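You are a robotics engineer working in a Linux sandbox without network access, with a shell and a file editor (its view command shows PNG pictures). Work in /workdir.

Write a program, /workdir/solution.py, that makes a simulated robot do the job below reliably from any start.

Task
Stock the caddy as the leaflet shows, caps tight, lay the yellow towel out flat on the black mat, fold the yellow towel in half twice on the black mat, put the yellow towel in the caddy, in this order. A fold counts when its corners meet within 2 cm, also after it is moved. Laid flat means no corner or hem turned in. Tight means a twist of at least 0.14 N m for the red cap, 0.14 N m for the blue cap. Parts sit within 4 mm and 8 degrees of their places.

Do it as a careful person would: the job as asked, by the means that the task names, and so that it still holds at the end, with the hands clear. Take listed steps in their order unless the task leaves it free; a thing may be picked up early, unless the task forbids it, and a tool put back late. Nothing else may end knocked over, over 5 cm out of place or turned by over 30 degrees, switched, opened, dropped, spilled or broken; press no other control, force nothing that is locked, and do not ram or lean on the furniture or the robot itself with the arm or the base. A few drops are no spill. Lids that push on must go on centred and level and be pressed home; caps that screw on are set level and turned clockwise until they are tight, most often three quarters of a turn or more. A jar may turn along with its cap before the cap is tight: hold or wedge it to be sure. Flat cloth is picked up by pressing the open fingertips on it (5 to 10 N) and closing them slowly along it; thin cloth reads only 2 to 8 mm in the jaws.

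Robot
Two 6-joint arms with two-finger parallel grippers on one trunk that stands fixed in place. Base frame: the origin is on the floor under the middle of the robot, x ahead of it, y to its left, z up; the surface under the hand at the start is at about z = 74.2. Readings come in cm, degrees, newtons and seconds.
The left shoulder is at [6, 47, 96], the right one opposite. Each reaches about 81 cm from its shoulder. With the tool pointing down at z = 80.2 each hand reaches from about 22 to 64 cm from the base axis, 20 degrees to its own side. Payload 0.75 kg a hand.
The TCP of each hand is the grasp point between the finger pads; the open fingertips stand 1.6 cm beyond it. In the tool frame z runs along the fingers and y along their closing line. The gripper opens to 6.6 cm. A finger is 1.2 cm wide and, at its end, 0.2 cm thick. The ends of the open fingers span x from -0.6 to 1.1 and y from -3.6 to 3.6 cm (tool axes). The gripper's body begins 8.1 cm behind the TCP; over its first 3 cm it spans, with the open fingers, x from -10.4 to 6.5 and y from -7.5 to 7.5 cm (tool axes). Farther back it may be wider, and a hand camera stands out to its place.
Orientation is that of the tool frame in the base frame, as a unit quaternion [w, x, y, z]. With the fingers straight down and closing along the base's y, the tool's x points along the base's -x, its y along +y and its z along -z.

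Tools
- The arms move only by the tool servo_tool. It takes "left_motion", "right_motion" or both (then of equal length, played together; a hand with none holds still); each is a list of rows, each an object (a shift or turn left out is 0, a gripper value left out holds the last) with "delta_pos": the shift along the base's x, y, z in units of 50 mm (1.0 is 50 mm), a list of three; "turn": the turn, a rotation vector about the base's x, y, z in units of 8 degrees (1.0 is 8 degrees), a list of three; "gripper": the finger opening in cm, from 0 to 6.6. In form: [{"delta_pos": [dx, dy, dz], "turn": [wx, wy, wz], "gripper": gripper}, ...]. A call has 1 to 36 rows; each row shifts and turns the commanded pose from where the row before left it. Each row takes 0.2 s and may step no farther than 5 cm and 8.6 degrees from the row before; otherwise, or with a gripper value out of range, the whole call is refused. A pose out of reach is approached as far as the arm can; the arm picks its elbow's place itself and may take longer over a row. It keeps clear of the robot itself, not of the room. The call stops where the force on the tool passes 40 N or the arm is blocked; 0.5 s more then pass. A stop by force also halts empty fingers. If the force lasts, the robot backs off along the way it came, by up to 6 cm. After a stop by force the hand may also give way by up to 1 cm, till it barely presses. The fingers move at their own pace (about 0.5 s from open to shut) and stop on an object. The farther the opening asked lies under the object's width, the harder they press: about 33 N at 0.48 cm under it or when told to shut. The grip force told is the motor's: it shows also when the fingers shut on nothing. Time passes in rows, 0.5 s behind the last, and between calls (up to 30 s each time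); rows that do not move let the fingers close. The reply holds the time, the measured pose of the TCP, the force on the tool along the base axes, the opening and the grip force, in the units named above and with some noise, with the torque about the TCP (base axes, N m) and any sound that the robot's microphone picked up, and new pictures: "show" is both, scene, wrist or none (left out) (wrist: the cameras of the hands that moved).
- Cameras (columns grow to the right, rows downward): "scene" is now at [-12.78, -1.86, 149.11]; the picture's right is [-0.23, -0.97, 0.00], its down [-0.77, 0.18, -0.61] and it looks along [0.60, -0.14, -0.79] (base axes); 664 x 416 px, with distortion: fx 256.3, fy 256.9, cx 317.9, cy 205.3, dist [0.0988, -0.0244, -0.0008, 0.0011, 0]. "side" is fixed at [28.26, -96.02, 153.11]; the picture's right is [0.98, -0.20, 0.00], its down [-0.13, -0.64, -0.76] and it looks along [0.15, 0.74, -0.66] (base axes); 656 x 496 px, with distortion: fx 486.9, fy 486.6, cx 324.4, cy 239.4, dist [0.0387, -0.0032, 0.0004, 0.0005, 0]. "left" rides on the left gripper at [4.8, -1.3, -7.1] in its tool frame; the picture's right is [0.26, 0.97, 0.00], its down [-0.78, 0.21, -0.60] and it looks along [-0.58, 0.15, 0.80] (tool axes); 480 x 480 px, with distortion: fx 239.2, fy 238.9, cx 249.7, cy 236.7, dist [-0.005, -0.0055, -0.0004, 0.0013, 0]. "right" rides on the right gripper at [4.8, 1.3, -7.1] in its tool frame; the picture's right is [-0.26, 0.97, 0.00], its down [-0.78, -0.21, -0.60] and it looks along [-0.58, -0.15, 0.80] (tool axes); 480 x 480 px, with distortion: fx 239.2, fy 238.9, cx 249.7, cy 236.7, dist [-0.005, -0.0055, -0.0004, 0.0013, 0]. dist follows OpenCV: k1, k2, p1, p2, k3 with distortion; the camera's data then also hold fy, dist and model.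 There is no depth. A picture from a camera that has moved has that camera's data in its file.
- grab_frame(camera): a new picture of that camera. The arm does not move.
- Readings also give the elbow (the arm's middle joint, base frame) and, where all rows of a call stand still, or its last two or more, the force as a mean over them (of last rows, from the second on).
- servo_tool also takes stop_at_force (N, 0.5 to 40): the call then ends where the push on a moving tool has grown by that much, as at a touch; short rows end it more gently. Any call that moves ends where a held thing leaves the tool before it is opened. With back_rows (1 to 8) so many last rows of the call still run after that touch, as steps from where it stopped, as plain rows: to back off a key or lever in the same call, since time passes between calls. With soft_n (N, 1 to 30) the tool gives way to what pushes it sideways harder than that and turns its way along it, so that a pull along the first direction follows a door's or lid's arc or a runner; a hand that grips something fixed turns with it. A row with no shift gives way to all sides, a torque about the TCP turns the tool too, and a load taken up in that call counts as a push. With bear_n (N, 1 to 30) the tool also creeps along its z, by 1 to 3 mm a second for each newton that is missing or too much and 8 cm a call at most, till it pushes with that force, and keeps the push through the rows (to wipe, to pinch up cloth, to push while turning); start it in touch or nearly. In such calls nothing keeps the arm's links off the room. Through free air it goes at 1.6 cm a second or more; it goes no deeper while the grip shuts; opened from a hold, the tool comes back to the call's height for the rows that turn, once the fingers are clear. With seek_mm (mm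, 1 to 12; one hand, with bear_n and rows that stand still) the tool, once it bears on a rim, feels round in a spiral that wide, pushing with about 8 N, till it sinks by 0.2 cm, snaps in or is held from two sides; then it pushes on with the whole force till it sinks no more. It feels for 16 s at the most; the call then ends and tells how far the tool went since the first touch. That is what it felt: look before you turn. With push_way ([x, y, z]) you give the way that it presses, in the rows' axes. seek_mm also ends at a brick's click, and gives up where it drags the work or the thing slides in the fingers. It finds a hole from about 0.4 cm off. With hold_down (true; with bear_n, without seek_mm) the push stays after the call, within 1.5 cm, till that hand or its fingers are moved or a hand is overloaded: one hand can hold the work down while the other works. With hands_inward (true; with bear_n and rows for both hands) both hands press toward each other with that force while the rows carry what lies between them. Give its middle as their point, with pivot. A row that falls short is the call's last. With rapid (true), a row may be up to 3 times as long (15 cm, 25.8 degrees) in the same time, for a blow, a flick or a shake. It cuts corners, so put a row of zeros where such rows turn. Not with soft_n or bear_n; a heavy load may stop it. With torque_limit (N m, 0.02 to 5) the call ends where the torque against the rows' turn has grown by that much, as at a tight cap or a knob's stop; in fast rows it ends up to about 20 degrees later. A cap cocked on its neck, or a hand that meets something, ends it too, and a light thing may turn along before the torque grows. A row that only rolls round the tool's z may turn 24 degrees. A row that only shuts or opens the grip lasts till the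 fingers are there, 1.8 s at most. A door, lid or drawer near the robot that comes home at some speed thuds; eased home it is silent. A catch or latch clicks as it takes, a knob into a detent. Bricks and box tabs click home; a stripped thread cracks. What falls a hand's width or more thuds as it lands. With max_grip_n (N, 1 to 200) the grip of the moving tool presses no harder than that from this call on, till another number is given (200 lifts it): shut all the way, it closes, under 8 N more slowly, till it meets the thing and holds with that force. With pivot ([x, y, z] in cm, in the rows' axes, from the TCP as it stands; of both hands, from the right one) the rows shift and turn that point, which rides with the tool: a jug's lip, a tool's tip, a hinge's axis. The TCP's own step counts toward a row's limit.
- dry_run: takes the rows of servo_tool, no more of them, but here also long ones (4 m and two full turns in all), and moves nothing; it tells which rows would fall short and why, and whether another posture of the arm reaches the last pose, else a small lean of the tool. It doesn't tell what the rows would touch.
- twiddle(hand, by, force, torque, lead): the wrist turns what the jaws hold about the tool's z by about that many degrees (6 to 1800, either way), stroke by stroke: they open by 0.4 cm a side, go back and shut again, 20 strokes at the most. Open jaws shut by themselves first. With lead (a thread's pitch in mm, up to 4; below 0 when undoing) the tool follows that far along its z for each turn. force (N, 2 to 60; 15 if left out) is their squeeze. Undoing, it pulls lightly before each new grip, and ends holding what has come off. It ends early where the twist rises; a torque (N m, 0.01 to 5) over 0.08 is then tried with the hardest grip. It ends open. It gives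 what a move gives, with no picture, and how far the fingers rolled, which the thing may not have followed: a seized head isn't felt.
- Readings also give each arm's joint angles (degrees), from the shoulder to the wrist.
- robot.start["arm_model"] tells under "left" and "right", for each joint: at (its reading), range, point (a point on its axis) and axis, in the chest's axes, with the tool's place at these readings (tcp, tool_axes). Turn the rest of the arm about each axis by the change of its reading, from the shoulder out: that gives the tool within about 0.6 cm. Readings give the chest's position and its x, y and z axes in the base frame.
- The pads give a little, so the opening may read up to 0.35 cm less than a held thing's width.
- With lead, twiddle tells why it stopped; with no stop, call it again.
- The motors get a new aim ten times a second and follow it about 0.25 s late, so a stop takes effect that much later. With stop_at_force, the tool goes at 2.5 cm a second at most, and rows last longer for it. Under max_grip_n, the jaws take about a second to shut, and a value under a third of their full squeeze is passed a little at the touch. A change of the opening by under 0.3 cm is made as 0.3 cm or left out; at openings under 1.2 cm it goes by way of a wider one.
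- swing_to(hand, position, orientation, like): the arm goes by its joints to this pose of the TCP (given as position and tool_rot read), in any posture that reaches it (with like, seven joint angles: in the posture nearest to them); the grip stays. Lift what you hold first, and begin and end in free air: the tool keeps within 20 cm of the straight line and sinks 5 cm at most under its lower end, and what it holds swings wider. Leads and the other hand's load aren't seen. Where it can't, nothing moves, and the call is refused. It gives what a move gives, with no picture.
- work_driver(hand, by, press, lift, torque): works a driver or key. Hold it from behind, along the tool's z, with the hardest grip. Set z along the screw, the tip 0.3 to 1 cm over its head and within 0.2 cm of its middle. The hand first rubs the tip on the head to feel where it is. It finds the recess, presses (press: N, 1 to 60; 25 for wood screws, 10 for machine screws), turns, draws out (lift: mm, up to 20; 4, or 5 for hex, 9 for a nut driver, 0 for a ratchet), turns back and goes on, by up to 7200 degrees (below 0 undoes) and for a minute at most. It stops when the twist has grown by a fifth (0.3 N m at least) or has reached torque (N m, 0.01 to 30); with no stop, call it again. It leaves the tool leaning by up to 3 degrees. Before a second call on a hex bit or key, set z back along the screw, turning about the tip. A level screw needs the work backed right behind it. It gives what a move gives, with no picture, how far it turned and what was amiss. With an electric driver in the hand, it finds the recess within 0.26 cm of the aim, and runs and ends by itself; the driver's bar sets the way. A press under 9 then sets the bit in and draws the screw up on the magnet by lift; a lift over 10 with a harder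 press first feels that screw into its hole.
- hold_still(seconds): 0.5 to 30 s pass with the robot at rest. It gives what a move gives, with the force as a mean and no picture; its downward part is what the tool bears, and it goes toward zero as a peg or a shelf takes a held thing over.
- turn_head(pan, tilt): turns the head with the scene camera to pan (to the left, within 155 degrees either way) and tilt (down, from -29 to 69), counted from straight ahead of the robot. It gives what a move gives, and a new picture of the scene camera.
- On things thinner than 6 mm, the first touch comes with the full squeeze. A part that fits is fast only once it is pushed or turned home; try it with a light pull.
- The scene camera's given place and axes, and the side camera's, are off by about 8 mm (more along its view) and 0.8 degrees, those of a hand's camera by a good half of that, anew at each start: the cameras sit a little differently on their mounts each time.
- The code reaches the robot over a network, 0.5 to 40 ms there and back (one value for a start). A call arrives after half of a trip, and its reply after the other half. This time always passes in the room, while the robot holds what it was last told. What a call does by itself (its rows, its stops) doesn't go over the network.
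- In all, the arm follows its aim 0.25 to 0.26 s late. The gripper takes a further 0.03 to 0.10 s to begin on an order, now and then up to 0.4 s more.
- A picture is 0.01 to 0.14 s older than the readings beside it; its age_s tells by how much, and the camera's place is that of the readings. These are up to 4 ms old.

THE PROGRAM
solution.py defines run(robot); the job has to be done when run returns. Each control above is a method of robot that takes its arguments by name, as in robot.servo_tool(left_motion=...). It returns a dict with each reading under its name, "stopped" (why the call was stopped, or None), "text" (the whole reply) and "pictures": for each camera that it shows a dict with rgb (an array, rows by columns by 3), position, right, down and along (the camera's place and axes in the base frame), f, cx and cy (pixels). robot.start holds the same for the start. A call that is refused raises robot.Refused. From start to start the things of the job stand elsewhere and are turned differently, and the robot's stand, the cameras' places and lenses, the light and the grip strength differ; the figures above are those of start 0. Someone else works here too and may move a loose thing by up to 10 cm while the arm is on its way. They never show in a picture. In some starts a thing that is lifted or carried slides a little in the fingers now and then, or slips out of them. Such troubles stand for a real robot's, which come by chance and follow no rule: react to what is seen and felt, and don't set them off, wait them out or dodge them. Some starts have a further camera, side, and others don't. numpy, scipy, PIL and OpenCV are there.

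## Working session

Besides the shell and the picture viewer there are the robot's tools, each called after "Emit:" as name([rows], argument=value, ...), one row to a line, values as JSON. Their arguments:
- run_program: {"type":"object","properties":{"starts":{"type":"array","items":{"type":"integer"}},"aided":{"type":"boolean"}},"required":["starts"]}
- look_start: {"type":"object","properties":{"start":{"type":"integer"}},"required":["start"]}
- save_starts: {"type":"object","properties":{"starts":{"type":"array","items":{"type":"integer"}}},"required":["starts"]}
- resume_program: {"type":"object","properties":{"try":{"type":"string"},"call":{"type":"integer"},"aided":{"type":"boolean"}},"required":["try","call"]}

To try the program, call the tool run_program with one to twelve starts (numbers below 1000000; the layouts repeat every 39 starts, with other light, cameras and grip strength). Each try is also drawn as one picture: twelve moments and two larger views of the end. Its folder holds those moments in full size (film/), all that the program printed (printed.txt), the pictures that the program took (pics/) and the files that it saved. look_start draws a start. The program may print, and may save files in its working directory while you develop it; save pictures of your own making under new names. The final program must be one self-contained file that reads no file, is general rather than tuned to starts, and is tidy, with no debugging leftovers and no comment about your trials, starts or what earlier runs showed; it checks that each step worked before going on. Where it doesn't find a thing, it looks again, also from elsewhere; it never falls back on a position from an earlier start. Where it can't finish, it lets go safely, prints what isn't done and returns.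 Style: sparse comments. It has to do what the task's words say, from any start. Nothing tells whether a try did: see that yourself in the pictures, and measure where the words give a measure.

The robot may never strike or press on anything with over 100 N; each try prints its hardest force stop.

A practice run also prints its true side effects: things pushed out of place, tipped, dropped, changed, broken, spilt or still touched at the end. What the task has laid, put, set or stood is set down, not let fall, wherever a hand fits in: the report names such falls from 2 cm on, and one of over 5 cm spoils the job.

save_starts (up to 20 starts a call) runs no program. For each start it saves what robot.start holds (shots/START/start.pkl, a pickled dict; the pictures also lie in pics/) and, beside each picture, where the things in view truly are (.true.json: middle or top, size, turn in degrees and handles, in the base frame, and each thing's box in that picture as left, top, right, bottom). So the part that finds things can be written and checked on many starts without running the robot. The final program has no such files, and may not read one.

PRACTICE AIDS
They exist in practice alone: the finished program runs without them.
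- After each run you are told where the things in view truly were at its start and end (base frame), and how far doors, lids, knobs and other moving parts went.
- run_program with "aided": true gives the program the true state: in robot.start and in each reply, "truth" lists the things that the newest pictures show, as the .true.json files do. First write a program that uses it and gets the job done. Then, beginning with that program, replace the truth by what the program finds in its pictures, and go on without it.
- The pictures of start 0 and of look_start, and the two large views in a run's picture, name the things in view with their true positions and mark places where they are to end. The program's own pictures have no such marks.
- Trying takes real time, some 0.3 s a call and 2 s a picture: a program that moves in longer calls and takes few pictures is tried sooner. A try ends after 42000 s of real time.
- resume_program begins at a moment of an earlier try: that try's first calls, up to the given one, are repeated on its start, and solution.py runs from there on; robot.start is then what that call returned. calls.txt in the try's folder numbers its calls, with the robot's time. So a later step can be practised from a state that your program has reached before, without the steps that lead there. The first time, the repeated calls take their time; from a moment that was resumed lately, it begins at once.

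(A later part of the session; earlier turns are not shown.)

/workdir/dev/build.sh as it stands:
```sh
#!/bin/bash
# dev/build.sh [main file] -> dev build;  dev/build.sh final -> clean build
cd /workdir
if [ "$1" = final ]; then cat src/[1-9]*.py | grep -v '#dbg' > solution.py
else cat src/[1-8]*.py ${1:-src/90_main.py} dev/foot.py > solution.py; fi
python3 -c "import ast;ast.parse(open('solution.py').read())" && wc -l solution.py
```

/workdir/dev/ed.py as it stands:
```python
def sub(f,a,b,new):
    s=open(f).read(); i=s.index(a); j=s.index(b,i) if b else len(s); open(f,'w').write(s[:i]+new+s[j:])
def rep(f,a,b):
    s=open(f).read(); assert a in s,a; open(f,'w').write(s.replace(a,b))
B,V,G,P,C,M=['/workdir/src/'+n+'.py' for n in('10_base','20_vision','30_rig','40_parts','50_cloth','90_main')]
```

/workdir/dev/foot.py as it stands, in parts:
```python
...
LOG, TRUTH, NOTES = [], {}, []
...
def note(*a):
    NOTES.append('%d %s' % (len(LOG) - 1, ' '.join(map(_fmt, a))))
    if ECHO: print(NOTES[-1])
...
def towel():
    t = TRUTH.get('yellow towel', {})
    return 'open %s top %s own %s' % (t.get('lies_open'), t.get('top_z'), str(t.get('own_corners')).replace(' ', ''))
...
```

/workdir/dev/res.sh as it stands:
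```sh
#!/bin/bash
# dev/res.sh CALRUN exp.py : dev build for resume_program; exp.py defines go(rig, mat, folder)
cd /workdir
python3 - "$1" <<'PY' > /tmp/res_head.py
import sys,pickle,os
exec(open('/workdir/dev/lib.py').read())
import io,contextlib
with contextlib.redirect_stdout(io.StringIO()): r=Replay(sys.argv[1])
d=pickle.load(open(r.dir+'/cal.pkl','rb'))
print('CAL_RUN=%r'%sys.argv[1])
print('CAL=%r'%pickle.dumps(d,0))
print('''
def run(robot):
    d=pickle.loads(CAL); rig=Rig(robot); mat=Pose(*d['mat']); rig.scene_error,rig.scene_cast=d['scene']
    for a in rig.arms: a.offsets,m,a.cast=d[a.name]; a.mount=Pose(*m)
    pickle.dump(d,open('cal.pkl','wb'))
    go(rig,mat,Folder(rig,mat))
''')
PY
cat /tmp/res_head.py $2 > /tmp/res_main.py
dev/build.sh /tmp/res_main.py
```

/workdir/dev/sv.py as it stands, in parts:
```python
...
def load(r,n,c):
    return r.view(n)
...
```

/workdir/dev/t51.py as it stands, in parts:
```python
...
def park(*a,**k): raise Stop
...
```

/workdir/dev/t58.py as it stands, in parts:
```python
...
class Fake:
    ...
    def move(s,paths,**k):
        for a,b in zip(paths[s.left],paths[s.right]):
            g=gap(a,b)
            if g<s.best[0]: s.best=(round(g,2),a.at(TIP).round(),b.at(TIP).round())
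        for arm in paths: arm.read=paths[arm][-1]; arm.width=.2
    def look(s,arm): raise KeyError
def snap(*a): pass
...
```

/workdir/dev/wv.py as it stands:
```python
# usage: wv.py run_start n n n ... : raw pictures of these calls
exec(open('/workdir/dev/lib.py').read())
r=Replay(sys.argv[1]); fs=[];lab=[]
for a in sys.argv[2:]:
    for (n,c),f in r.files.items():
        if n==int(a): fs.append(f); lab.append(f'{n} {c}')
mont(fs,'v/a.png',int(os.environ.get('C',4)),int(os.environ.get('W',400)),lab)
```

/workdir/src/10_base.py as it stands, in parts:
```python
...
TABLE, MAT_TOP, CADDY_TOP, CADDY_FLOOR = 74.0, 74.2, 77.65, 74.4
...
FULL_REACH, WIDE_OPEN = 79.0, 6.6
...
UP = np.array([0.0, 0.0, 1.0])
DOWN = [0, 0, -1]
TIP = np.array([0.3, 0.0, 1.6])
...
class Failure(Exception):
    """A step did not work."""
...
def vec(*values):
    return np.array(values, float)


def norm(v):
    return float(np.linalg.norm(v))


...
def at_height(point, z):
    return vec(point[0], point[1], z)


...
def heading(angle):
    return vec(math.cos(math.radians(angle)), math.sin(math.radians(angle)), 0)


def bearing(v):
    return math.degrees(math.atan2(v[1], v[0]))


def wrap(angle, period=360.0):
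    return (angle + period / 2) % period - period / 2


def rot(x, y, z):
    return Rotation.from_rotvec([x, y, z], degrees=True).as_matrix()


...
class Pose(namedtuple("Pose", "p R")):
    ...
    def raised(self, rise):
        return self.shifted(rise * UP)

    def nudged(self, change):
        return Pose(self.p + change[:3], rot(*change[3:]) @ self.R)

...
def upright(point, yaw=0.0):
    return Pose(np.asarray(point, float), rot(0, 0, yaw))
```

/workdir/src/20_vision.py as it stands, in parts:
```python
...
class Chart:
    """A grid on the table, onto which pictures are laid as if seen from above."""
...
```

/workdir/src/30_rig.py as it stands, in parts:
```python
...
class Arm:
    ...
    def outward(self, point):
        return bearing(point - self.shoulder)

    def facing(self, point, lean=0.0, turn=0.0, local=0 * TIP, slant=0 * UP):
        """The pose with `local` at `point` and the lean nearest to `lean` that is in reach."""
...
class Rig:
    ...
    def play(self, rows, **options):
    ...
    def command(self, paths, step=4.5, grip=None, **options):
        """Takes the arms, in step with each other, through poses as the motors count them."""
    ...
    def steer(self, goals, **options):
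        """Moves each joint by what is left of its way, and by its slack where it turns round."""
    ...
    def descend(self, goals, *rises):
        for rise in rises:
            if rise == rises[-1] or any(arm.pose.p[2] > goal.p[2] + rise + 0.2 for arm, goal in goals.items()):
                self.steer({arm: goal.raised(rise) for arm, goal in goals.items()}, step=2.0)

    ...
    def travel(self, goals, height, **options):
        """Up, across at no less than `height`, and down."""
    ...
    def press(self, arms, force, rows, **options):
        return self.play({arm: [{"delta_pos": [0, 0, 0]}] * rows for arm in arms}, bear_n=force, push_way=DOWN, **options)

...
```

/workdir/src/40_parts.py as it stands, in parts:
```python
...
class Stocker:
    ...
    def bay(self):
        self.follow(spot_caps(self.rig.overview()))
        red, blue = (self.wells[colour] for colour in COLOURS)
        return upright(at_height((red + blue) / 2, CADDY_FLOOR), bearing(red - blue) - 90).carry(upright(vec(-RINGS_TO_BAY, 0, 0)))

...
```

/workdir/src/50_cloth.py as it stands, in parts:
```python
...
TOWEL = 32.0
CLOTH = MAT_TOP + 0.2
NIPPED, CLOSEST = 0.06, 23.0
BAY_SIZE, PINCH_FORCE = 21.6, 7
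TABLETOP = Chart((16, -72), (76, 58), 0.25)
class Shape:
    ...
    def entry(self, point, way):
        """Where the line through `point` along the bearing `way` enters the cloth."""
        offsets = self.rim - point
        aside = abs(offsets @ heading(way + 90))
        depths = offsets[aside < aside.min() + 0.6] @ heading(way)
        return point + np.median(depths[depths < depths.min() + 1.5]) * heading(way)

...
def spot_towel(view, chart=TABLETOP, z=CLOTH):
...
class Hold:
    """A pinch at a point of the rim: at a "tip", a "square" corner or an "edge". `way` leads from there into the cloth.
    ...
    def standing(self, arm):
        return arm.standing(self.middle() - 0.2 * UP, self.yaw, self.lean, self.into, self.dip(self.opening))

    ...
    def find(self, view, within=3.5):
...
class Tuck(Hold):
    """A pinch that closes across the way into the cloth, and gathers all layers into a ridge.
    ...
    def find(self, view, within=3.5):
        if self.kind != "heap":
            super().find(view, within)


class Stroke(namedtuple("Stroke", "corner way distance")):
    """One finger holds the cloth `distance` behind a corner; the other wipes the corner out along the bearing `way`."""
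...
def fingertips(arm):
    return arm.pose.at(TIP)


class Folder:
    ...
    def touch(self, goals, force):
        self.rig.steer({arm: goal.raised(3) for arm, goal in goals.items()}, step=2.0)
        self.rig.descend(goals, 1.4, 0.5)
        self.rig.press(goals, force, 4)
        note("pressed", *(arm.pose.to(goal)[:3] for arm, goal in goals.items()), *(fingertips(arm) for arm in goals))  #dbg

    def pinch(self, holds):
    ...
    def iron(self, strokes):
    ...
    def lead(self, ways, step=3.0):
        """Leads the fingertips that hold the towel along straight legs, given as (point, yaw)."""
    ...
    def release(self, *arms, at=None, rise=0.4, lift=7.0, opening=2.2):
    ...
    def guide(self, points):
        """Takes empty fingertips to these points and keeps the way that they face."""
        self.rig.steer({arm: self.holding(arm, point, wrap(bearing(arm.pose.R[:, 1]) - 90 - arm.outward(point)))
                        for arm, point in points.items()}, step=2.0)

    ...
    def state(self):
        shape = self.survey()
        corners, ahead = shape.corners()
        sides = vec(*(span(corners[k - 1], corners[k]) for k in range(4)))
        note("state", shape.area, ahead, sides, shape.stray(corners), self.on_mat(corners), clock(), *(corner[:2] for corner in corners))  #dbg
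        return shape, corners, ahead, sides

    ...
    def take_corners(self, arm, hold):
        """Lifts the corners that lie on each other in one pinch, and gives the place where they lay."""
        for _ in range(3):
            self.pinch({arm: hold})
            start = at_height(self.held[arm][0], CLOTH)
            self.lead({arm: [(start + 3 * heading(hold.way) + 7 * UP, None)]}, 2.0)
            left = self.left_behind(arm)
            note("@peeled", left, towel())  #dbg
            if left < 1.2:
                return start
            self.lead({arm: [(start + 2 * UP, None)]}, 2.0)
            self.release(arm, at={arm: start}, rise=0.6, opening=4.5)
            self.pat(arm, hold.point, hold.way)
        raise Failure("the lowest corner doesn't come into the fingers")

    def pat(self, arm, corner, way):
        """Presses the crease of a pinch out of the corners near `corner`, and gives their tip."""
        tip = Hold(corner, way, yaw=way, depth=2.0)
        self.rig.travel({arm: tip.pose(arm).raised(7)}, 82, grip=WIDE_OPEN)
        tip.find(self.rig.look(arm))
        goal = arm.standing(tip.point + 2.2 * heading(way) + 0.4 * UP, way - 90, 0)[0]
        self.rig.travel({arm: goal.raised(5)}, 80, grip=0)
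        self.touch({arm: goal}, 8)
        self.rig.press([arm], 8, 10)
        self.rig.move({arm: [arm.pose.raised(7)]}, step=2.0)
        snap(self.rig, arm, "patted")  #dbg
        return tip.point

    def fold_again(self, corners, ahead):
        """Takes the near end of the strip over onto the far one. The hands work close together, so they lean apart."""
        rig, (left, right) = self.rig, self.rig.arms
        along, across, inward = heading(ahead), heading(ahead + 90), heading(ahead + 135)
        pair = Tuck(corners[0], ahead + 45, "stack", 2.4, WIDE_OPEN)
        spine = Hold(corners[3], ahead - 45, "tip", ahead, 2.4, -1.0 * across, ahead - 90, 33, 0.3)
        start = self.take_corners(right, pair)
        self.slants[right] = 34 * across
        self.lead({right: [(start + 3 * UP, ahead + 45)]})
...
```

Emit:
resume_program(try="043_start10", call=503, aided=true)

```text
start 10: the program ran to its end; ended at 745 s after 91 calls; force stops 0; side effects: none; picture: runs/049_start10/film.png
truly, at the start (base frame, cm): red sample bottle middle [35.8, 30.6, 78.3], turned -122.0 degrees; blue sample bottle middle [26.2, 40.3, 78.3], turned 93.0 degrees; red cap middle [39.5, 40.9, 74.8], turned 38.0 degrees; blue cap middle [34.9, 22.8, 74.8], turned 152.0 degrees; yellow towel middle [56.1, 29.8, 76.0], its own corners [[50.7, 27.7, 74.1], [54.9, 18.0, 74.1], [56.7, 20.4, 75.0], [50.5, 41.0, 74.1]], 20% lying open; black mat top [44.5, -8.0, 74.2], turned -90.0 degrees; caddy top [38.0, -44.5, 74.4], turned -90.0 degrees
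truly, at the end (base frame, cm): red sample bottle middle [52.7, -38.7, 78.7], turned 13.0 degrees; blue sample bottle middle [52.6, -50.3, 78.7], turned 173.0 degrees; red cap middle [52.7, -38.7, 82.5], turned 141.0 degrees; blue cap middle [52.6, -50.3, 82.5], turned -104.0 degrees; yellow towel middle [42.1, -15.7, 75.4], its own corners [[50.5, -23.3, 74.4], [49.7, -24.0, 74.5], [49.3, -23.4, 74.9], [49.3, -23.1, 74.3]], 22% lying open; black mat top [44.5, -8.0, 74.2], turned -90.0 degrees; caddy top [38.2, -44.5, 74.4], turned -90.0 degrees; caddy middle [41.7, -44.5, 75.8], turned -90.0 degrees
21 @survey 287.44 open 0.25 top 76.4 own [[50.2,-22.0,74.5],[50.5,-22.3,74.4],[50.5,-21.7,75.8],[49.9,-22.5,74.4]]
27 creased [35.93 -10.59 74.40] [0.08 0.59 0.36]
33 creased [35.76 -16.98 74.40] [0.14 0.27 0.36]
38 creased [35.85 -13.78 74.40] [0.07 0.14 0.33]
41 @creased right open 0.26 top 76.1 own [[50.1,-22.0,74.7],[50.3,-22.7,74.7],[49.9,-22.2,75.5],[49.9,-22.5,74.5]]
47 creased [41.07 -6.77 74.40] [0.46 0.41 0.23]
53 creased [47.44 -7.00 74.40] [0.25 0.28 0.22]
58 creased [44.25 -6.88 74.40] [0.16 0.09 0.20]
61 @creased right open 0.26 top 76.1 own [[50.1,-22.0,74.7],[50.3,-22.7,74.7],[49.9,-22.2,75.5],[49.9,-22.5,74.5]]
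63 @survey 294.69 open 0.26 top 76.1 own [[50.1,-22.0,74.7],[50.3,-22.7,74.7],[49.9,-22.2,75.5],[49.9,-22.5,74.5]]
73 @shut right open 0.23 top 77.5 own [[50.2,-21.9,74.7],[50.3,-22.6,74.7],[49.8,-22.1,75.5],[49.9,-22.4,74.6]]
74 grip [1.41 -1.63 0.00] 0.26 28.60
76 retrigger 28.60 28.80 28.70 0.26
80 @hang  open 0.1 top 99.0 own [[54.2,-26.1,78.8],[54.1,-27.2,79.4],[55.4,-27.6,80.5],[51.3,-23.8,77.8]]
91 @survey 237.44 open 0.22 top 77.6 own [[50.5,-23.3,74.4],[49.7,-24.0,74.5],[49.3,-23.4,74.9],[49.3,-23.1,74.3]]
```

```bash
cd /workdir
grep -E "^[0-9]+ @" runs/049_start10/notes.txt | cut -c1-140; C=4 W=400 python3 dev/wv.py 049_start10 28 41 48 61 65 73 80 84 87 89
```

```text
4 @down left open 0.26 top 80.2 own [[50.1,-22.0,75.0],[44.9,-18.5,80.2],[44.2,-17.6,79.4],[49.9,-22.4,74.8]]
7 @freed left open 0.25 top 80.2 own [[50.1,-22.0,75.0],[45.5,-19.4,80.2],[44.9,-18.4,79.4],[49.9,-22.4,74.8]]
13 @down right open 0.25 top 78.6 own [[50.1,-22.0,75.0],[45.8,-18.1,78.6],[44.8,-17.6,77.8],[49.9,-22.4,74.9]]
16 @opened right open 0.25 top 79.4 own [[50.1,-22.0,75.0],[48.0,-19.4,79.1],[45.5,-16.7,79.4],[49.9,-22.4,74.8]]
19 @freed right open 0.25 top 76.4 own [[50.2,-22.0,74.5],[50.5,-22.3,74.4],[50.5,-21.7,75.8],[49.9,-22.5,74.4]]
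21 @survey 287.44 open 0.25 top 76.4 own [[50.2,-22.0,74.5],[50.5,-22.3,74.4],[50.5,-21.7,75.8],[49.9,-22.5,74.4]]
28 @crease right open 0.25 top 76.4 own [[50.1,-22.0,74.7],[50.3,-22.6,74.7],[50.2,-21.8,75.7],[49.9,-22.5,74.5]]
41 @creased right open 0.26 top 76.1 own [[50.1,-22.0,74.7],[50.3,-22.7,74.7],[49.9,-22.2,75.5],[49.9,-22.5,74.5]]
48 @crease right open 0.25 top 76.1 own [[50.2,-22.0,74.7],[50.3,-22.7,74.7],[49.9,-22.2,75.5],[49.9,-22.5,74.5]]
61 @creased right open 0.26 top 76.1 own [[50.1,-22.0,74.7],[50.3,-22.7,74.7],[49.9,-22.2,75.5],[49.9,-22.5,74.5]]
63 @survey 294.69 open 0.26 top 76.1 own [[50.1,-22.0,74.7],[50.3,-22.7,74.7],[49.9,-22.2,75.5],[49.9,-22.5,74.5]]
73 @shut right open 0.23 top 77.5 own [[50.2,-21.9,74.7],[50.3,-22.6,74.7],[49.8,-22.1,75.5],[49.9,-22.4,74.6]]
80 @hang  open 0.1 top 99.0 own [[54.2,-26.1,78.8],[54.1,-27.2,79.4],[55.4,-27.6,80.5],[51.3,-23.8,77.8]]
84 @down right open 0.21 top 78.1 own [[50.4,-23.3,74.4],[49.6,-23.9,74.5],[49.2,-23.4,74.9],[49.4,-23.1,74.3]]
87 @freed right open 0.22 top 77.6 own [[50.5,-23.3,74.4],[49.7,-24.0,74.5],[49.3,-23.4,74.9],[49.3,-23.1,74.3]]
89 @landed right open 0.22 top 77.6 own [[50.5,-23.3,74.4],[49.7,-24.0,74.5],[49.3,-23.4,74.9],[49.3,-23.1,74.3]]
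91 @survey 237.44 open 0.22 top 77.6 own [[50.5,-23.3,74.4],[49.7,-24.0,74.5],[49.3,-23.4,74.9],[49.3,-23.1,74.3]]
```

View /workdir/v/a.png

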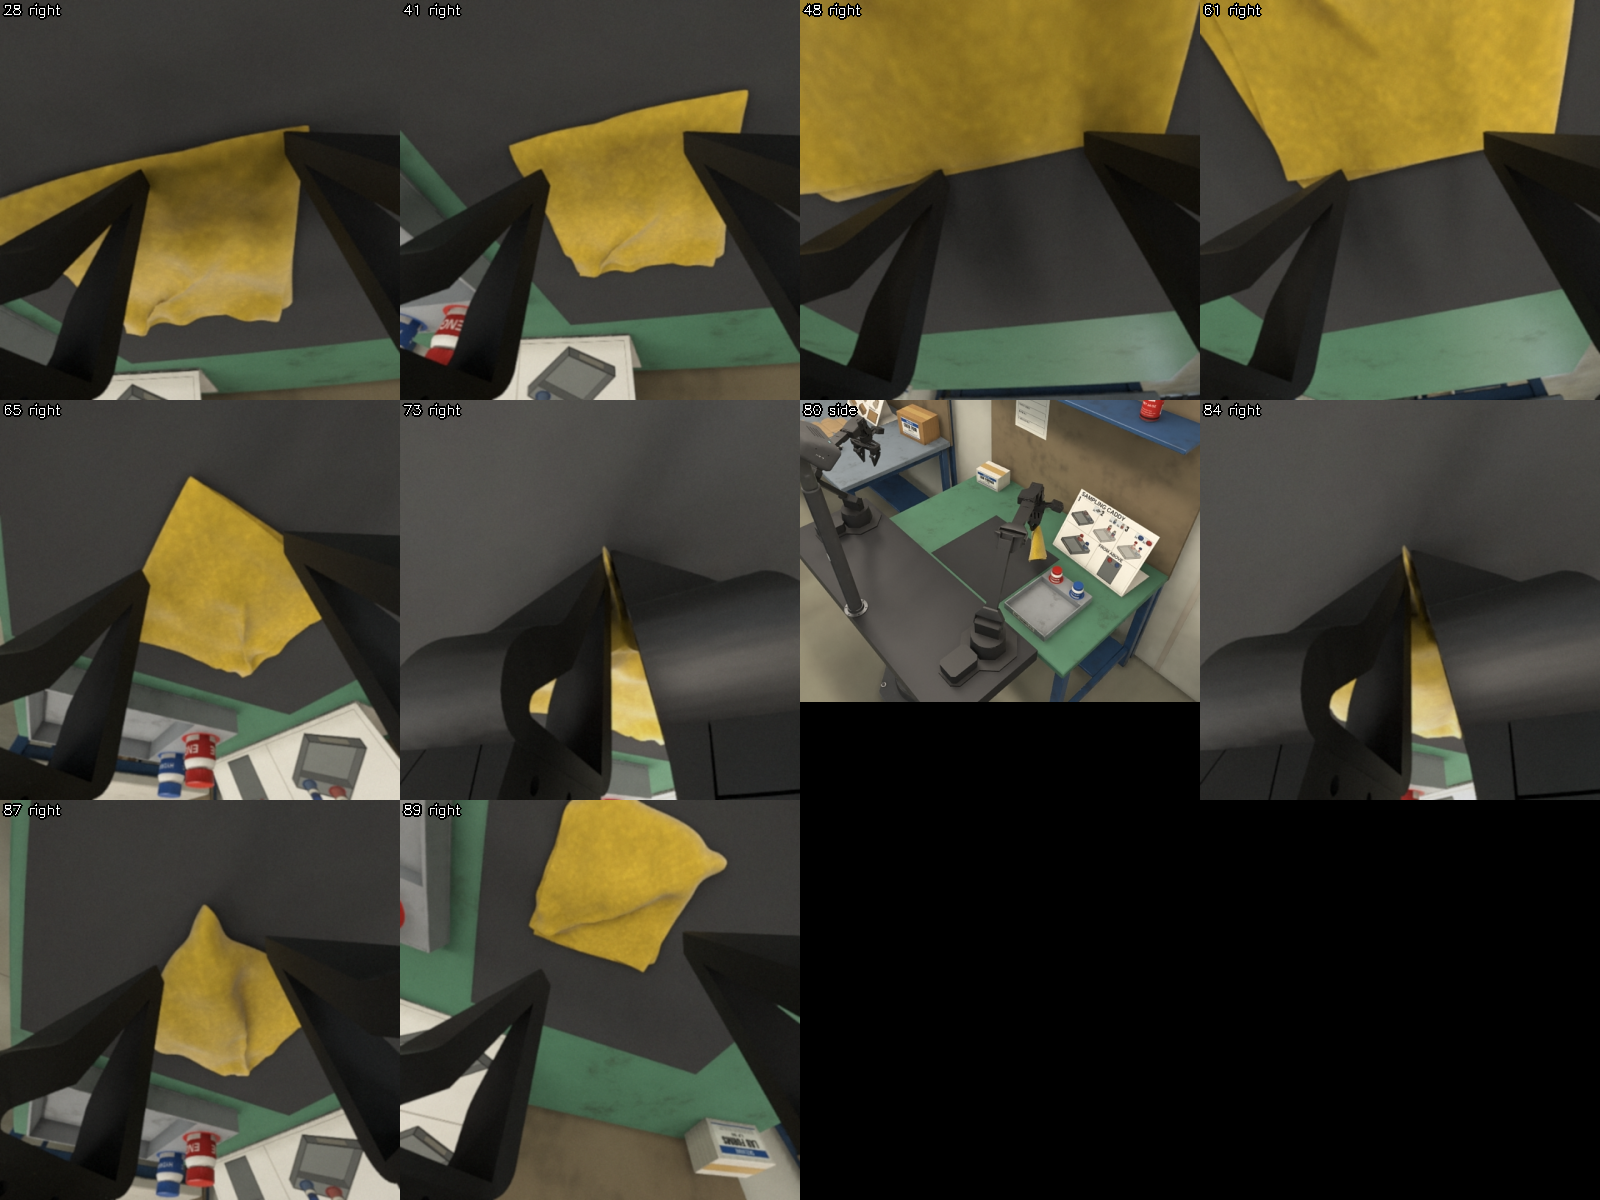

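```bash
cd /workdir && python3 - <<'EOF'
import pickle,time
L=pickle.load(open('runs/049_start10/log.pkl','rb'))
print(time.strftime('%H:%M:%S',time.gmtime(L[0]['real'])),time.strftime('%H:%M:%S',time.gmtime(L[-1]['real'])))
for s in (3,12,15,13):
    L=pickle.load(open(f'runs/048_start{s}/log.pkl','rb'))
    N=[l.split() for l in open(f'runs/048_start{s}/notes.txt') if l.split()[0].isdigit()]
    t0=L[0]['real']
    ks=[int(w[0]) for w in N if w[1] in('@survey',)]
    print(s,[(k,round((L[k]['real']-t0)/60)) for k in ks],round((L[-1]['real']-t0)/60))
EOF
ls -la --time-style=full-iso runs/049_start10 | head
```

```text
04:16:56 04:29:27
3 [(242, 18), (341, 35), (349, 35), (381, 39), (389, 40), (445, 46), (516, 57)] 63
12 [(253, 18), (357, 33), (365, 33), (397, 36), (405, 37), (461, 43), (531, 55)] 65
15 [(244, 18), (370, 40), (411, 45), (431, 46), (461, 50), (469, 50), (493, 53), (616, 69), (624, 70), (658, 73), (666, 73), (697, 77), (717, 78), (773, 84), (832, 94)] 101
13 [(253, 19), (389, 39), (464, 50), (613, 73), (658, 77), (760, 94), (780, 95)] 95
total 1744
drwxr-xr-x   4 agent agent    4096 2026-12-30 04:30:05.522366517 +0000 .
drwxr-xr-x 147 agent agent    4096 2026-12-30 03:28:18.078210143 +0000 ..
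-rw-r--r--   1 agent agent    1031 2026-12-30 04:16:56.386427939 +0000 cal.pkl
-rw-r--r--   1 agent agent   13472 1970-01-01 00:00:00.000000000 +0000 calls.txt
drwxr-xr-x   2 agent agent    4096 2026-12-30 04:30:05.506366516 +0000 film
-rw-r--r--   1 agent agent 1334645 1970-01-01 00:00:00.000000000 +0000 film.png
-rw-r--r--   1 agent agent  301079 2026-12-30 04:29:27.174364900 +0000 log.pkl
-rw-r--r--   1 agent agent    3097 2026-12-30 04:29:27.179353467 +0000 notes.txt
drwxr-xr-x   2 agent agent    4096 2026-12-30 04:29:27.127805160 +0000 pics
```

```bash
cd /workdir && python3 - <<'EOF'
import pickle,time,glob
for run in ('042','048'):
  rows=[]
  for f in glob.glob(f'runs/{run}_start*/log.pkl'):
    L=pickle.load(open(f,'rb')); rows.append((L[0]['real'],L[-1]['real'],f.split('/')[1]))
  for a,b,f in sorted(rows): print(f,time.strftime('%H:%M',time.gmtime(a)),time.strftime('%H:%M',time.gmtime(b)))
EOF
for s in 13 15 16; do echo == $s; grep -E "@survey|judged|FAIL|LATE" runs/048_start$s/notes.txt | cut -c1-100 | head -30; done
```

```text
042_start5 20:41 21:52
042_start11 20:41 21:41
042_start0 20:41 22:13
042_start28 20:41 21:43
042_start29 20:41 21:56
042_start20 20:41 21:53
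042_start3 20:42 20:49
042_start10 20:42 21:48
042_start16 20:42 22:10
042_start1 20:42 22:06
042_start31 20:42 22:19
042_start2 20:42 21:53
048_start30 01:32 02:48
048_start16 01:32 03:07
048_start31 01:32 02:35
048_start15 01:32 03:14
048_start7 01:32 02:35
048_start17 01:32 02:44
048_start3 01:33 02:36
048_start8 01:33 02:35
048_start13 01:33 03:08
048_start14 01:33 02:36
048_start28 01:33 02:40
048_start12 01:33 02:39
== 13
24 FAIL the red bottle is not where it was
253 @survey 282.25 open 0.28 top 80.0 own [[52.6,25.1,74.1],[59.9,18.5,74.1],[65.3,20.0,74.1],[57.6,
253 judged False False 0 0
389 @survey 757.50 open 0.7 top 77.0 own [[36.0,8.5,74.3],[34.0,-11.8,75.0],[65.2,-14.1,74.3],[66.0,
389 judged False False 0 0
452 FAIL stopped in row 1 (right hand): the held thing left the tool; the commanded pose is now the 
464 @survey 175.88 open 0.17 top 80.6 own [[42.9,28.8,75.1],[38.7,25.1,74.1],[44.0,18.7,74.1],[44.9,
464 judged False False 0 0
613 @survey 822.50 open 0.75 top 77.4 own [[38.0,-3.0,74.3],[63.8,-14.7,75.0],[63.2,13.3,75.5],[33.4
658 @survey 816.69 open 0.75 top 76.4 own [[38.0,-3.0,74.3],[65.5,-15.0,74.3],[63.1,12.5,75.0],[32.4
658 judged False False 0 0
760 @survey 1050.06 open 0.97 top 75.3 own [[34.1,-19.7,74.3],[33.5,11.2,74.1],[64.3,14.9,74.1],[65.
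780 @survey 1057.19 open 0.97 top 75.3 own [[34.1,-19.6,74.3],[33.0,12.0,74.1],[64.3,14.9,74.1],[65.
780 judged True True 0.99 0.75
780 LATE
780 FAIL the towel doesn't come to lie flat
== 15
244 @survey 269.00 open 0.22 top 80.2 own [[51.6,29.2,74.1],[58.7,20.0,74.1],[63.9,25.1,74.3],[55.6,
244 judged False False 0 0
370 @survey 1071.62 open 0.97 top 76.2 own [[64.6,-15.6,74.4],[64.4,15.4,75.0],[33.2,16.9,74.1],[33.
370 judged False False 0 0
411 @survey 1004.75 open 0.94 top 76.7 own [[33.4,-15.7,74.3],[34.6,15.5,74.1],[62.4,15.5,74.6],[62.
431 @survey 1003.38 open 0.93 top 76.7 own [[33.4,-15.7,74.3],[34.7,15.7,74.1],[62.4,15.5,74.6],[62.
431 judged True False 0.41 1.63
461 @survey 1095.31 open 1.0 top 74.9 own [[64.2,-15.7,74.3],[65.0,15.3,74.9],[34.1,18.3,74.1],[32.1
469 @survey 1095.44 open 1.0 top 74.9 own [[64.2,-15.7,74.3],[65.0,15.3,74.9],[34.1,18.3,74.1],[32.1
469 judged True True 1.85 0.71
483 FAIL stopped in row 16 (left hand): the held thing left the tool; the commanded pose is now the 
493 @survey 214.44 open 0.18 top 79.7 own [[43.6,-18.2,74.4],[41.9,-7.5,74.8],[52.7,-7.1,74.3],[47.6
493 judged False False 0 0
616 @survey 976.50 open 0.87 top 77.0 own [[35.0,19.0,74.5],[60.2,14.8,76.6],[63.9,-15.2,76.2],[34.9
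624 @survey 976.62 open 0.87 top 77.0 own [[35.0,19.0,74.5],[60.2,14.8,76.6],[63.9,-15.2,76.2],[34.9
624 judged True False 0.45 0.78
624 LATE
649 FAIL stopped in row 3 (left hand): the held thing left the tool; the commanded pose is now the m
658 @survey 989.69 open 0.88 top 77.0 own [[34.1,17.9,74.3],[59.2,14.8,76.2],[63.8,-15.1,76.5],[34.8
666 @survey 989.75 open 0.88 top 77.0 own [[34.1,17.9,74.3],[59.2,14.8,76.2],[63.8,-15.1,76.5],[34.8
666 judged True False 0.78 0.57
666 LATE
697 @survey 1083.38 open 0.98 top 75.9 own [[28.1,7.3,75.5],[59.6,5.9,75.2],[59.5,-25.5,75.6],[28.2,
717 @survey 1074.94 open 0.97 top 75.9 own [[28.1,7.3,75.5],[59.5,6.1,74.8],[59.5,-25.5,75.6],[28.2,
717 judged True True 0.78 0.78
717 LATE
773 @survey 541.50 open 0.5 top 75.9 own [[32.8,-19.2,75.6],[32.4,-19.6,74.3],[64.5,-18.2,74.3],[63.
832 @survey 273.31 open 0.26 top 77.6 own [[48.3,-22.3,74.9],[47.7,-20.0,76.2],[49.1,-22.6,74.3],[48
== 16
253 @survey 252.12 open 0.2 top 80.0 own [[53.1,19.9,74.1],[57.2,10.5,74.3],[62.2,14.6,75.6],[56.1,3
253 judged False False 0 0
353 @survey 959.69 open 0.89 top 77.3 own [[67.8,14.8,76.3],[67.1,-14.1,77.3],[37.9,-15.3,74.4],[41.
353 judged False False 0 0
398 @survey 1016.31 open 0.93 top 76.4 own [[60.9,3.3,74.5],[62.7,-29.2,74.3],[30.5,-29.4,74.5],[32.
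418 @survey 1061.06 open 0.98 top 75.3 own [[57.9,5.5,74.4],[60.9,-26.6,74.3],[29.2,-28.2,75.1],[29.
418 judged True False 0.63 2.44
447 @survey 962.31 open 0.87 top 76.6 own [[38.4,17.9,74.2],[37.8,-14.4,75.3],[66.6,-15.7,76.6],[66.
455 @survey 962.25 open 0.87 top 76.6 own [[38.4,17.9,74.2],[37.8,-14.4,75.3],[66.6,-15.7,76.6],[66.
455 judged True False 0.30 0.70
488 @survey 1064.12 open 0.97 top 75.6 own [[32.4,1.2,75.0],[31.8,-30.3,75.1],[64.1,-30.9,74.3],[59.
488 judged False False 0 0
590 @survey 1047.38 open 0.96 top 76.7 own [[36.4,20.0,74.1],[68.0,16.6,75.7],[67.4,-14.5,74.6],[35.
610 @survey 1061.62 open 0.97 top 75.7 own [[36.4,19.9,74.1],[68.0,16.6,75.7],[67.4,-14.5,74.7],[35.
610 judged True False 0.61 0.59
610 LATE
643 @survey 1059.94 open 0.96 top 75.8 own [[32.2,0.6,74.9],[62.4,0.2,74.5],[62.4,-32.1,74.8],[30.5,
663 @survey 1063.88 open 0.96 top 75.8 own [[32.2,0.6,74.9],[62.4,0.2,74.5],[62.4,-32.1,74.8],[30.3,
663 judged True True 0.51 0.55
663 LATE
720 @survey 530.56 open 0.48 top 76.4 own [[33.4,-16.5,74.9],[33.0,-15.5,74.8],[65.4,-15.5,74.3],[64
779 @survey 258.56 open 0.24 top 79.5 own [[40.5,-12.5,79.5],[41.8,-10.8,77.7],[48.6,-18.3,74.3],[46
818 FAIL the towel doesn't lie folded in the caddy
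```

```bash
cd /workdir && cp src/50_cloth.py dev/cloth_v13.py && python3 - <<'EOF'
exec(open('/workdir/dev/ed.py').read())
s=open(C).read()
i=s.index('    def pat(self, arm, corner, way):'); j=s.index('    def fold_again(self')
s=s[:i]+'''    def sight(self, corner, way, slope=0.0):
        """The cloth's tip near `corner`, from the right hand; `slope` turns the way in which it must stand out."""
        arm = self.rig.right
        self.rig.travel({arm: Hold(corner, way, yaw=way, depth=2.0).pose(arm).raised(7)}, 82, grip=WIDE_OPEN)
        tip = Hold(corner, way + slope)
        tip.find(self.rig.look(arm), 5)
        note("@sight", "right", tip.point, towel())  #dbg
        return tip.point

    def pat(self, corner, way):
        """Presses the ridge of a pinch out of the corners at `corner`."""
        arm = self.rig.right
        goal = arm.standing(corner + 2.2 * heading(way) + 0.4 * UP, way - 90, 0)[0]
        self.rig.travel({arm: goal.raised(5)}, 80, grip=0)
        self.touch({arm: goal}, 8)
        self.rig.press([arm], 8, 6)
        self.rig.move({arm: [arm.pose.raised(7)]}, step=2.0)
        snap(self.rig, arm, "patted")  #dbg

    def crease(self, start, way, inward):
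        """Presses half a towel's length of a fold, from `start` along the bearing `way`. A crease keeps the layers in register."""
        rig, arm, along = self.rig, self.rig.right, heading(way)
        middle = start + TOWEL / 4 * along
        yaw = arm.outward(middle) + wrap(inward - arm.outward(middle), 180)
        rig.travel({arm: arm.facing(middle + 9 * UP, 0, yaw - arm.outward(middle), TIP)}, 84, grip=WIDE_OPEN)
        shape = spot_towel(rig.look(arm), Chart(middle - 14, middle + 14, 0.1), CLOTH + 0.5)
        if shape is None:
            raise Failure("the towel is not where it was")
        for by in (-3.3, 3.3, 0):
            one, other = (shape.entry(middle + (by + aside) * along, inward) for aside in (-3, 3))
            point = at_height((one + other) / 2 + 0.3 * heading(inward), CLOTH + 0.2)
            goal, cost = arm.standing(point, yaw + np.clip(wrap(bearing(other - one) - way), -8, 8), 0)
            if cost < 35:
                rig.steer({arm: goal.raised(3)}, step=3.0)
                rig.descend({arm: goal}, 1.6, 0.5)
                rig.press([arm], 12, 7)
                note("creased", point, fingertips(arm) - point, cost)  #dbg
                if not by: snap(rig, arm, "crease")  #dbg
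                rig.move({arm: [arm.pose.raised(3.2)]}, step=3.0)

    def slide(self, tip, goal, ahead):
        """Draws the top half with the fingertips, so that its corners go from `tip` to `goal`; the fold rolls along."""
        rig, arm, along, across = self.rig, self.rig.right, heading(ahead), heading(ahead + 90)
        skew = 2 * math.degrees(math.atan2((tip - goal) @ across, TOWEL + (tip - goal) @ along))
        grip = 8 * across - 7 * along
        pose = arm.standing(tip + rot(0, 0, skew) @ grip + 0.3 * UP, ahead + skew, 0)[0]
        rig.travel({arm: pose.raised(5)}, 80, grip=WIDE_OPEN)
        self.touch({arm: pose}, SLIDE_FORCE)
        end, turn = goal + rot(0, 0, -skew) @ (fingertips(arm) - tip), -skew
        for _ in range(4):
            shift = at_height(end - fingertips(arm), 0)
            if norm(shift) < 0.2:
                break
            count = 1 + math.ceil(norm(shift) / 0.7)
            arm.aim = arm.aim.nudged(np.r_[shift, 0, 0, turn])
            rig.play({arm: [{"delta_pos": (shift / count / 5).tolist(), "turn": [0, 0, turn / count / 8]}] * count},
                     bear_n=SLIDE_FORCE, push_way=DOWN)
            note("@slid", "right", shift, end - fingertips(arm), arm.aim.p - arm.read.p, towel())  #dbg
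            turn = 0.0
        rig.command({arm: [Pose(arm.read.p, arm.aim.R), Pose(arm.read.p + 6 * UP, arm.aim.R)]}, step=2.0)

'''+s[j:]
s=s.replace('''            self.pat(arm, hold.point, hold.way)
''','''            self.pat(self.sight(hold.point, hold.way), hold.way)
''')
s=s.replace("BAY_SIZE, PINCH_FORCE = 21.6, 7","BAY_SIZE, OVERSHOOT = 21.6, 4.5\nPINCH_FORCE, SLIDE_FORCE = 7, 3")
open(C,'w').write(s)
EOF
cat > dev/e25_.py <<'EOF'
def finish2(rig, f, shift):
    left, right = rig.arms; ahead = 1.6; along, across = heading(ahead), heading(ahead + 90)
    f.held = {arm: (fingertips(arm), wrap(ahead + yaw - arm.outward(fingertips(arm)))) for arm, yaw in ((left, -90), (right, -45))}
    f.slants = {right: 34 * across, left: -34 * across}
    mark = vec(50.1, -22.3, CLOTH); end = mark + shift + 7.2 * heading(ahead + 135); point = end + 3.5 * UP
    f.lead({left: [(point + 10.2 * across + 1.5 * along, ahead - 90)], right: [(point, ahead - 45)]}, 1.5)
    f.release(left, rise=1.6, lift=5.0)
    f.guide({left: fingertips(left) + vec(-4, 8, 5)}); rig.park(left)
    f.slants = {right: 30 * heading(ahead + 135)}
    f.lead({right: [(end + 3.3 * UP, ahead - 45)]}, 1.5)
    f.release(right, at={right: end}, rise=2.0, opening=5.0)
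    f.slants = {}
    return mark, ahead

def stow2(f, corner, ahead, bay):
    rig, arm, way, length, slope = f.rig, f.rig.right, ahead - 45, 20.0, bay.R @ heading(-45)
    f.pinch({arm: Tuck(corner, way, "stack", 2.4, WIDE_OPEN, 0)})
    start, yaw = at_height(f.held[arm][0], CLOTH), bearing(-slope)
    f.lead({arm: [(start + 3 * heading(way) + 8 * UP, None), (start + 10 * heading(way) + (length + 7) * UP, None)]}, 2.0)
    f.lead({arm: [(bay.p - 14 * slope + (length + 7) * UP, yaw)] * 3}, 2.0); snap(rig, None, "hang")
    f.lead({arm: [(bay.p + by * slope + height * UP, yaw) for by, height in ((-13, length + 2.5), (-9.5, length + 0.5))]}, 1.5); snap(rig, None, "rim")
    f.lead({arm: [(bay.p + by * slope + height * UP, yaw) for by, height in ((-4, length - 2.5), (1.5, length - 7))]}, 1.5); snap(rig, None, "half")
    f.lead({arm: [(bay.p + by * slope + height * UP, yaw) for by, height in ((6.5, 7), (9.5, 2.5))]}, 1.5)
    f.release(arm, rise=0.7, opening=5.0)
    rig.travel({arm: arm.facing(bay.p - 2 * slope, 0, 30 * arm.side, vec(2, 0, 20))}, 88, grip=WIDE_OPEN); snap(rig, arm, "bay")

def go(rig, mat, f):
    mark, ahead = finish2(rig, f, vec(4.5, 1.0, 0))
    along, way = heading(ahead), ahead + 135
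    tip = f.sight(mark + 4.5 * along, way, 22)
    f.iron({rig.right: Stroke(tip, way + 180, 5.5)})
    tip = f.sight(tip, way, 22)
    f.slide(tip, mark + 1.5 * along, ahead)
    tip = f.sight(mark + 1.5 * along, way, 22)
    f.slide(tip, mark + 0.2 * along, ahead)
    tip = f.sight(mark, way, 22)
    shape, corners, ahead, sides = f.state()
    f.crease(corners[3], ahead - 90, ahead)
    f.crease(corners[3], ahead, ahead - 90)
    shape, corners, ahead, sides = f.state()
    stow2(f, corners[3], ahead, upright(vec(38.2, -44.5, CADDY_FLOOR)))
    print("\n".join(n[:170] for n in NOTES if n.split()[1] in ("@sight", "@slid", "@survey", "@hang", "@rim", "@half", "@bay", "FAIL")))
EOF
cp dev/e25_.py dev/e25.py && dev/res.sh 042_start10 dev/e25.py
```

```text
1828 solution.py
```

Emit:
resume_program(try="043_start10", call=503, aided=true)

```text
start 10: the program ran to its end; ended at 812 s after 125 calls; force stops 0; side effects: none; picture: runs/050_start10/film.png
truly, at the start (base frame, cm): red sample bottle middle [35.8, 30.6, 78.3], turned -122.0 degrees; blue sample bottle middle [26.2, 40.3, 78.3], turned 93.0 degrees; red cap middle [39.5, 40.9, 74.8], turned 38.0 degrees; blue cap middle [34.9, 22.8, 74.8], turned 152.0 degrees; yellow towel middle [56.1, 29.8, 76.0], its own corners [[50.7, 27.7, 74.1], [54.9, 18.0, 74.1], [56.7, 20.4, 75.0], [50.5, 41.0, 74.1]], 20% lying open; black mat top [44.5, -8.0, 74.2], turned -90.0 degrees; caddy top [38.0, -44.5, 74.4], turned -90.0 degrees
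truly, at the end (base frame, cm): red sample bottle middle [52.7, -38.7, 78.7], turned 13.0 degrees; blue sample bottle middle [52.6, -50.3, 78.7], turned 173.0 degrees; red cap middle [52.7, -38.7, 82.5], turned 141.0 degrees; blue cap middle [52.6, -50.3, 82.5], turned -104.0 degrees; yellow towel middle [38.4, -46.3, 76.1], its own corners [[30.4, -39.6, 74.5], [30.2, -39.9, 74.5], [31.4, -39.7, 74.9], [32.7, -38.7, 75.0]], 20% lying open; black mat top [44.5, -8.0, 74.2], turned -90.0 degrees; caddy top [38.2, -44.5, 74.4], turned -90.0 degrees; caddy middle [41.7, -44.5, 75.8], turned -90.0 degrees; leaflet middle [78.8, -42.5, 87.3], turned -94.0 degrees
.87 74.40] open 0.29 top 75.9 own [[50.2,-22.0,74.8],[55.2,-21.7,74.3],[55.3,-20.6,75.1],[49.9,-22.4,74.8]]
31 @sight right [55.30 -21.87 74.40] open 0.29 top 76.0 own [[50.3,-21.7,74.7],[54.8,-21.7,74.3],[55.6,-19.8,75.0],[49.9,-22.4,74.8]]
37 @slid right [-3.58 -0.27 0.00] [-1.69 0.26 0.03] [-1.64 0.23 0.00] open 0.27 top 76.3 own [[50.0,-21.7,74.7],[54.1,-21.7,74.3],[54.1,-20.3,75.0],[49.9,-22.4,74.7]]
38 @slid right [-1.69 0.26 0.00] [-0.06 0.32 0.03] [-1.72 0.55 0.00] open 0.27 top 76.6 own [[49.4,-21.7,74.7],[53.5,-21.7,74.3],[52.4,-20.6,75.2],[49.9,-22.4,74.8]]
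39 @slid right [-0.06 0.32 0.00] [0.09 0.25 0.02] [-1.63 0.81 0.00] open 0.27 top 76.6 own [[49.3,-21.8,74.7],[53.3,-21.8,74.3],[52.2,-20.6,75.2],[49.9,-22.4,74.8]]
40 @slid right [0.09 0.25 0.00] [0.27 0.10 0.04] [-1.37 0.91 0.00] open 0.27 top 76.8 own [[49.2,-21.8,74.7],[53.2,-21.8,74.3],[51.9,-20.5,75.3],[49.9,-22.5,74.6]]
43 @sight right [53.70 -22.06 74.40] open 0.27 top 76.6 own [[49.3,-21.8,74.8],[53.2,-21.9,74.3],[52.1,-20.6,75.2],[49.9,-22.4,74.7]]
49 @slid right [-3.34 -0.18 0.00] [-1.30 0.51 0.01] [-1.50 0.14 0.00] open 0.26 top 77.5 own [[49.2,-21.9,74.5],[51.6,-22.1,74.6],[50.1,-21.5,75.5],[49.8,-22.5,74.6]]
50 @slid right [-1.30 0.51 0.00] [-0.32 0.49 0.01] [-1.83 0.63 0.00] open 0.26 top 77.6 own [[48.9,-22.0,74.6],[50.5,-22.2,74.8],[49.0,-21.5,75.4],[49.8,-22.4,74.7]]
51 @slid right [-0.32 0.49 0.00] [-0.19 0.33 0.01] [-2.02 0.96 0.00] open 0.25 top 77.6 own [[48.8,-22.0,74.7],[50.3,-22.2,74.9],[48.8,-21.5,75.4],[49.9,-22.4,74.8]]
52 @slid right [-0.19 0.33 0.00] [0.28 -0.12 0.01] [-1.74 0.84 0.00] open 0.26 top 77.7 own [[48.8,-22.0,74.7],[49.7,-22.0,74.9],[48.4,-20.9,75.3],[49.9,-22.4,74.8]]
55 @sight right [50.20 -22.50 74.40] open 0.26 top 76.6 own [[48.9,-22.1,74.6],[49.9,-22.2,74.8],[48.7,-21.2,75.4],[49.9,-22.4,74.7]]
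57 @survey 282.00 open 0.26 top 76.6 own [[48.9,-22.1,74.6],[49.9,-22.2,74.8],[48.7,-21.2,75.4],[49.9,-22.4,74.7]]
95 @survey 291.25 open 0.26 top 76.0 own [[48.9,-22.1,74.6],[50.0,-22.3,74.8],[48.9,-21.6,75.2],[49.9,-22.4,74.7]]
110 @hang  open 0.1 top 103.7 own [[23.8,-31.4,84.3],[23.2,-31.0,85.4],[23.8,-29.5,86.7],[27.0,-32.2,83.0]]
113 @rim  open 0.1 top 97.5 own [[27.3,-34.9,78.0],[26.7,-34.5,79.0],[27.2,-32.9,80.4],[30.6,-35.7,76.8]]
116 @half  open 0.11 top 89.7 own [[30.5,-39.0,74.5],[30.5,-39.5,74.8],[32.3,-37.6,74.5],[32.7,-38.2,74.9]]
125 @bay right open 0.2 top 79.0 own [[30.4,-39.6,74.5],[30.2,-39.9,74.5],[31.4,-39.7,74.9],[32.7,-38.7,75.0]]
```

```bash
cd /workdir; grep -E "^[0-9]+ (@|creased|pressed)" runs/050_start10/notes.txt | cut -c1-150 | grep -v slid; C=4 W=400 python3 dev/wv.py 050_start10 18 31 43 55 68 87 97 113 116 123 125
```

```text
4 @down left open 0.25 top 80.1 own [[50.2,-22.0,75.0],[49.4,-17.2,80.1],[48.7,-16.4,79.3],[49.9,-22.4,74.8]]
7 @freed left open 0.25 top 80.1 own [[50.2,-22.0,75.0],[50.0,-18.3,80.1],[49.4,-17.4,79.3],[49.9,-22.4,74.8]]
14 @down right open 0.26 top 78.4 own [[50.2,-22.0,74.8],[50.1,-17.1,78.4],[49.1,-16.6,77.6],[49.9,-22.3,74.9]]
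17 @freed right open 0.29 top 75.9 own [[50.2,-22.0,74.8],[55.2,-21.7,74.3],[55.3,-20.6,75.1],[49.9,-22.4,74.8]]
19 @sight right [55.70 -21.87 74.40] open 0.29 top 75.9 own [[50.2,-22.0,74.8],[55.2,-21.7,74.3],[55.3,-20.6,75.1],[49.9,-22.4,74.8]]
24 pressed [-0.02 -0.16 -0.50] [51.72 -17.93 74.70]
25 @anchored right open 0.29 top 76.0 own [[50.2,-22.0,74.8],[55.2,-21.7,74.3],[55.3,-20.5,74.9],[49.9,-22.4,74.9]]
27 @swept right open 0.29 top 76.1 own [[50.3,-21.6,74.7],[54.7,-21.7,74.3],[55.1,-19.8,74.6],[49.9,-22.3,74.9]]
29 @ironed right open 0.29 top 76.0 own [[50.3,-21.7,74.7],[54.8,-21.7,74.3],[55.6,-19.8,75.0],[49.9,-22.4,74.8]]
31 @sight right [55.30 -21.87 74.40] open 0.29 top 76.0 own [[50.3,-21.7,74.7],[54.8,-21.7,74.3],[55.6,-19.8,75.0],[49.9,-22.4,74.8]]
36 pressed [0.04 -0.07 -0.01] [47.92 -14.11 74.71]
43 @sight right [53.70 -22.06 74.40] open 0.27 top 76.6 own [[49.3,-21.8,74.8],[53.2,-21.9,74.3],[52.1,-20.6,75.2],[49.9,-22.4,74.7]]
48 pressed [0.19 -0.05 0.02] [46.22 -14.26 74.68]
55 @sight right [50.20 -22.50 74.40] open 0.26 top 76.6 own [[48.9,-22.1,74.6],[49.9,-22.2,74.8],[48.7,-21.2,75.4],[49.9,-22.4,74.7]]
57 @survey 282.00 open 0.26 top 76.6 own [[48.9,-22.1,74.6],[49.9,-22.2,74.8],[48.7,-21.2,75.4],[49.9,-22.4,74.7]]
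63 creased [35.21 -10.69 74.60] [0.38 -0.01 0.05] 0.00
68 creased [34.86 -17.28 74.60] [0.27 0.00 0.09] 0.00
73 creased [35.06 -13.99 74.60] [0.03 0.11 0.01] 0.00
74 @crease right open 0.26 top 76.3 own [[48.9,-22.1,74.6],[50.0,-22.2,74.8],[48.8,-21.4,75.4],[49.9,-22.4,74.7]]
81 creased [40.44 -6.64 74.60] [0.25 0.26 -0.02] 0.00
86 creased [47.03 -6.93 74.60] [0.06 0.02 -0.03] 0.00
91 creased [43.73 -6.78 74.60] [0.18 0.30 -0.02] 0.00
92 @crease right open 0.26 top 75.9 own [[48.9,-22.1,74.6],[50.0,-22.3,74.8],[48.9,-21.6,75.2],[49.9,-22.4,74.7]]
95 @survey 291.25 open 0.26 top 76.0 own [[48.9,-22.1,74.6],[50.0,-22.3,74.8],[48.9,-21.6,75.2],[49.9,-22.4,74.7]]
102 pressed [0.02 -0.01 -0.15] [36.57 -7.98 74.35]
105 @shut right open 0.23 top 77.1 own [[48.6,-21.9,74.6],[49.7,-22.0,74.8],[48.4,-21.6,75.3],[49.6,-22.1,74.6]]
110 @hang  open 0.1 top 103.7 own [[23.8,-31.4,84.3],[23.2,-31.0,85.4],[23.8,-29.5,86.7],[27.0,-32.2,83.0]]
113 @rim  open 0.1 top 97.5 own [[27.3,-34.9,78.0],[26.7,-34.5,79.0],[27.2,-32.9,80.4],[30.6,-35.7,76.8]]
116 @half  open 0.11 top 89.7 own [[30.5,-39.0,74.5],[30.5,-39.5,74.8],[32.3,-37.6,74.5],[32.7,-38.2,74.9]]
120 @down right open 0.18 top 79.6 own [[30.5,-39.6,74.5],[30.3,-40.0,74.6],[31.6,-39.8,75.0],[32.7,-38.6,75.0]]
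123 @freed right open 0.2 top 79.0 own [[30.4,-39.6,74.5],[30.2,-39.9,74.5],[31.4,-39.7,74.9],[32.7,-38.7,75.0]]
125 @bay right open 0.2 top 79.0 own [[30.4,-39.6,74.5],[30.2,-39.9,74.5],[31.4,-39.7,74.9],[32.7,-38.7,75.0]]
```

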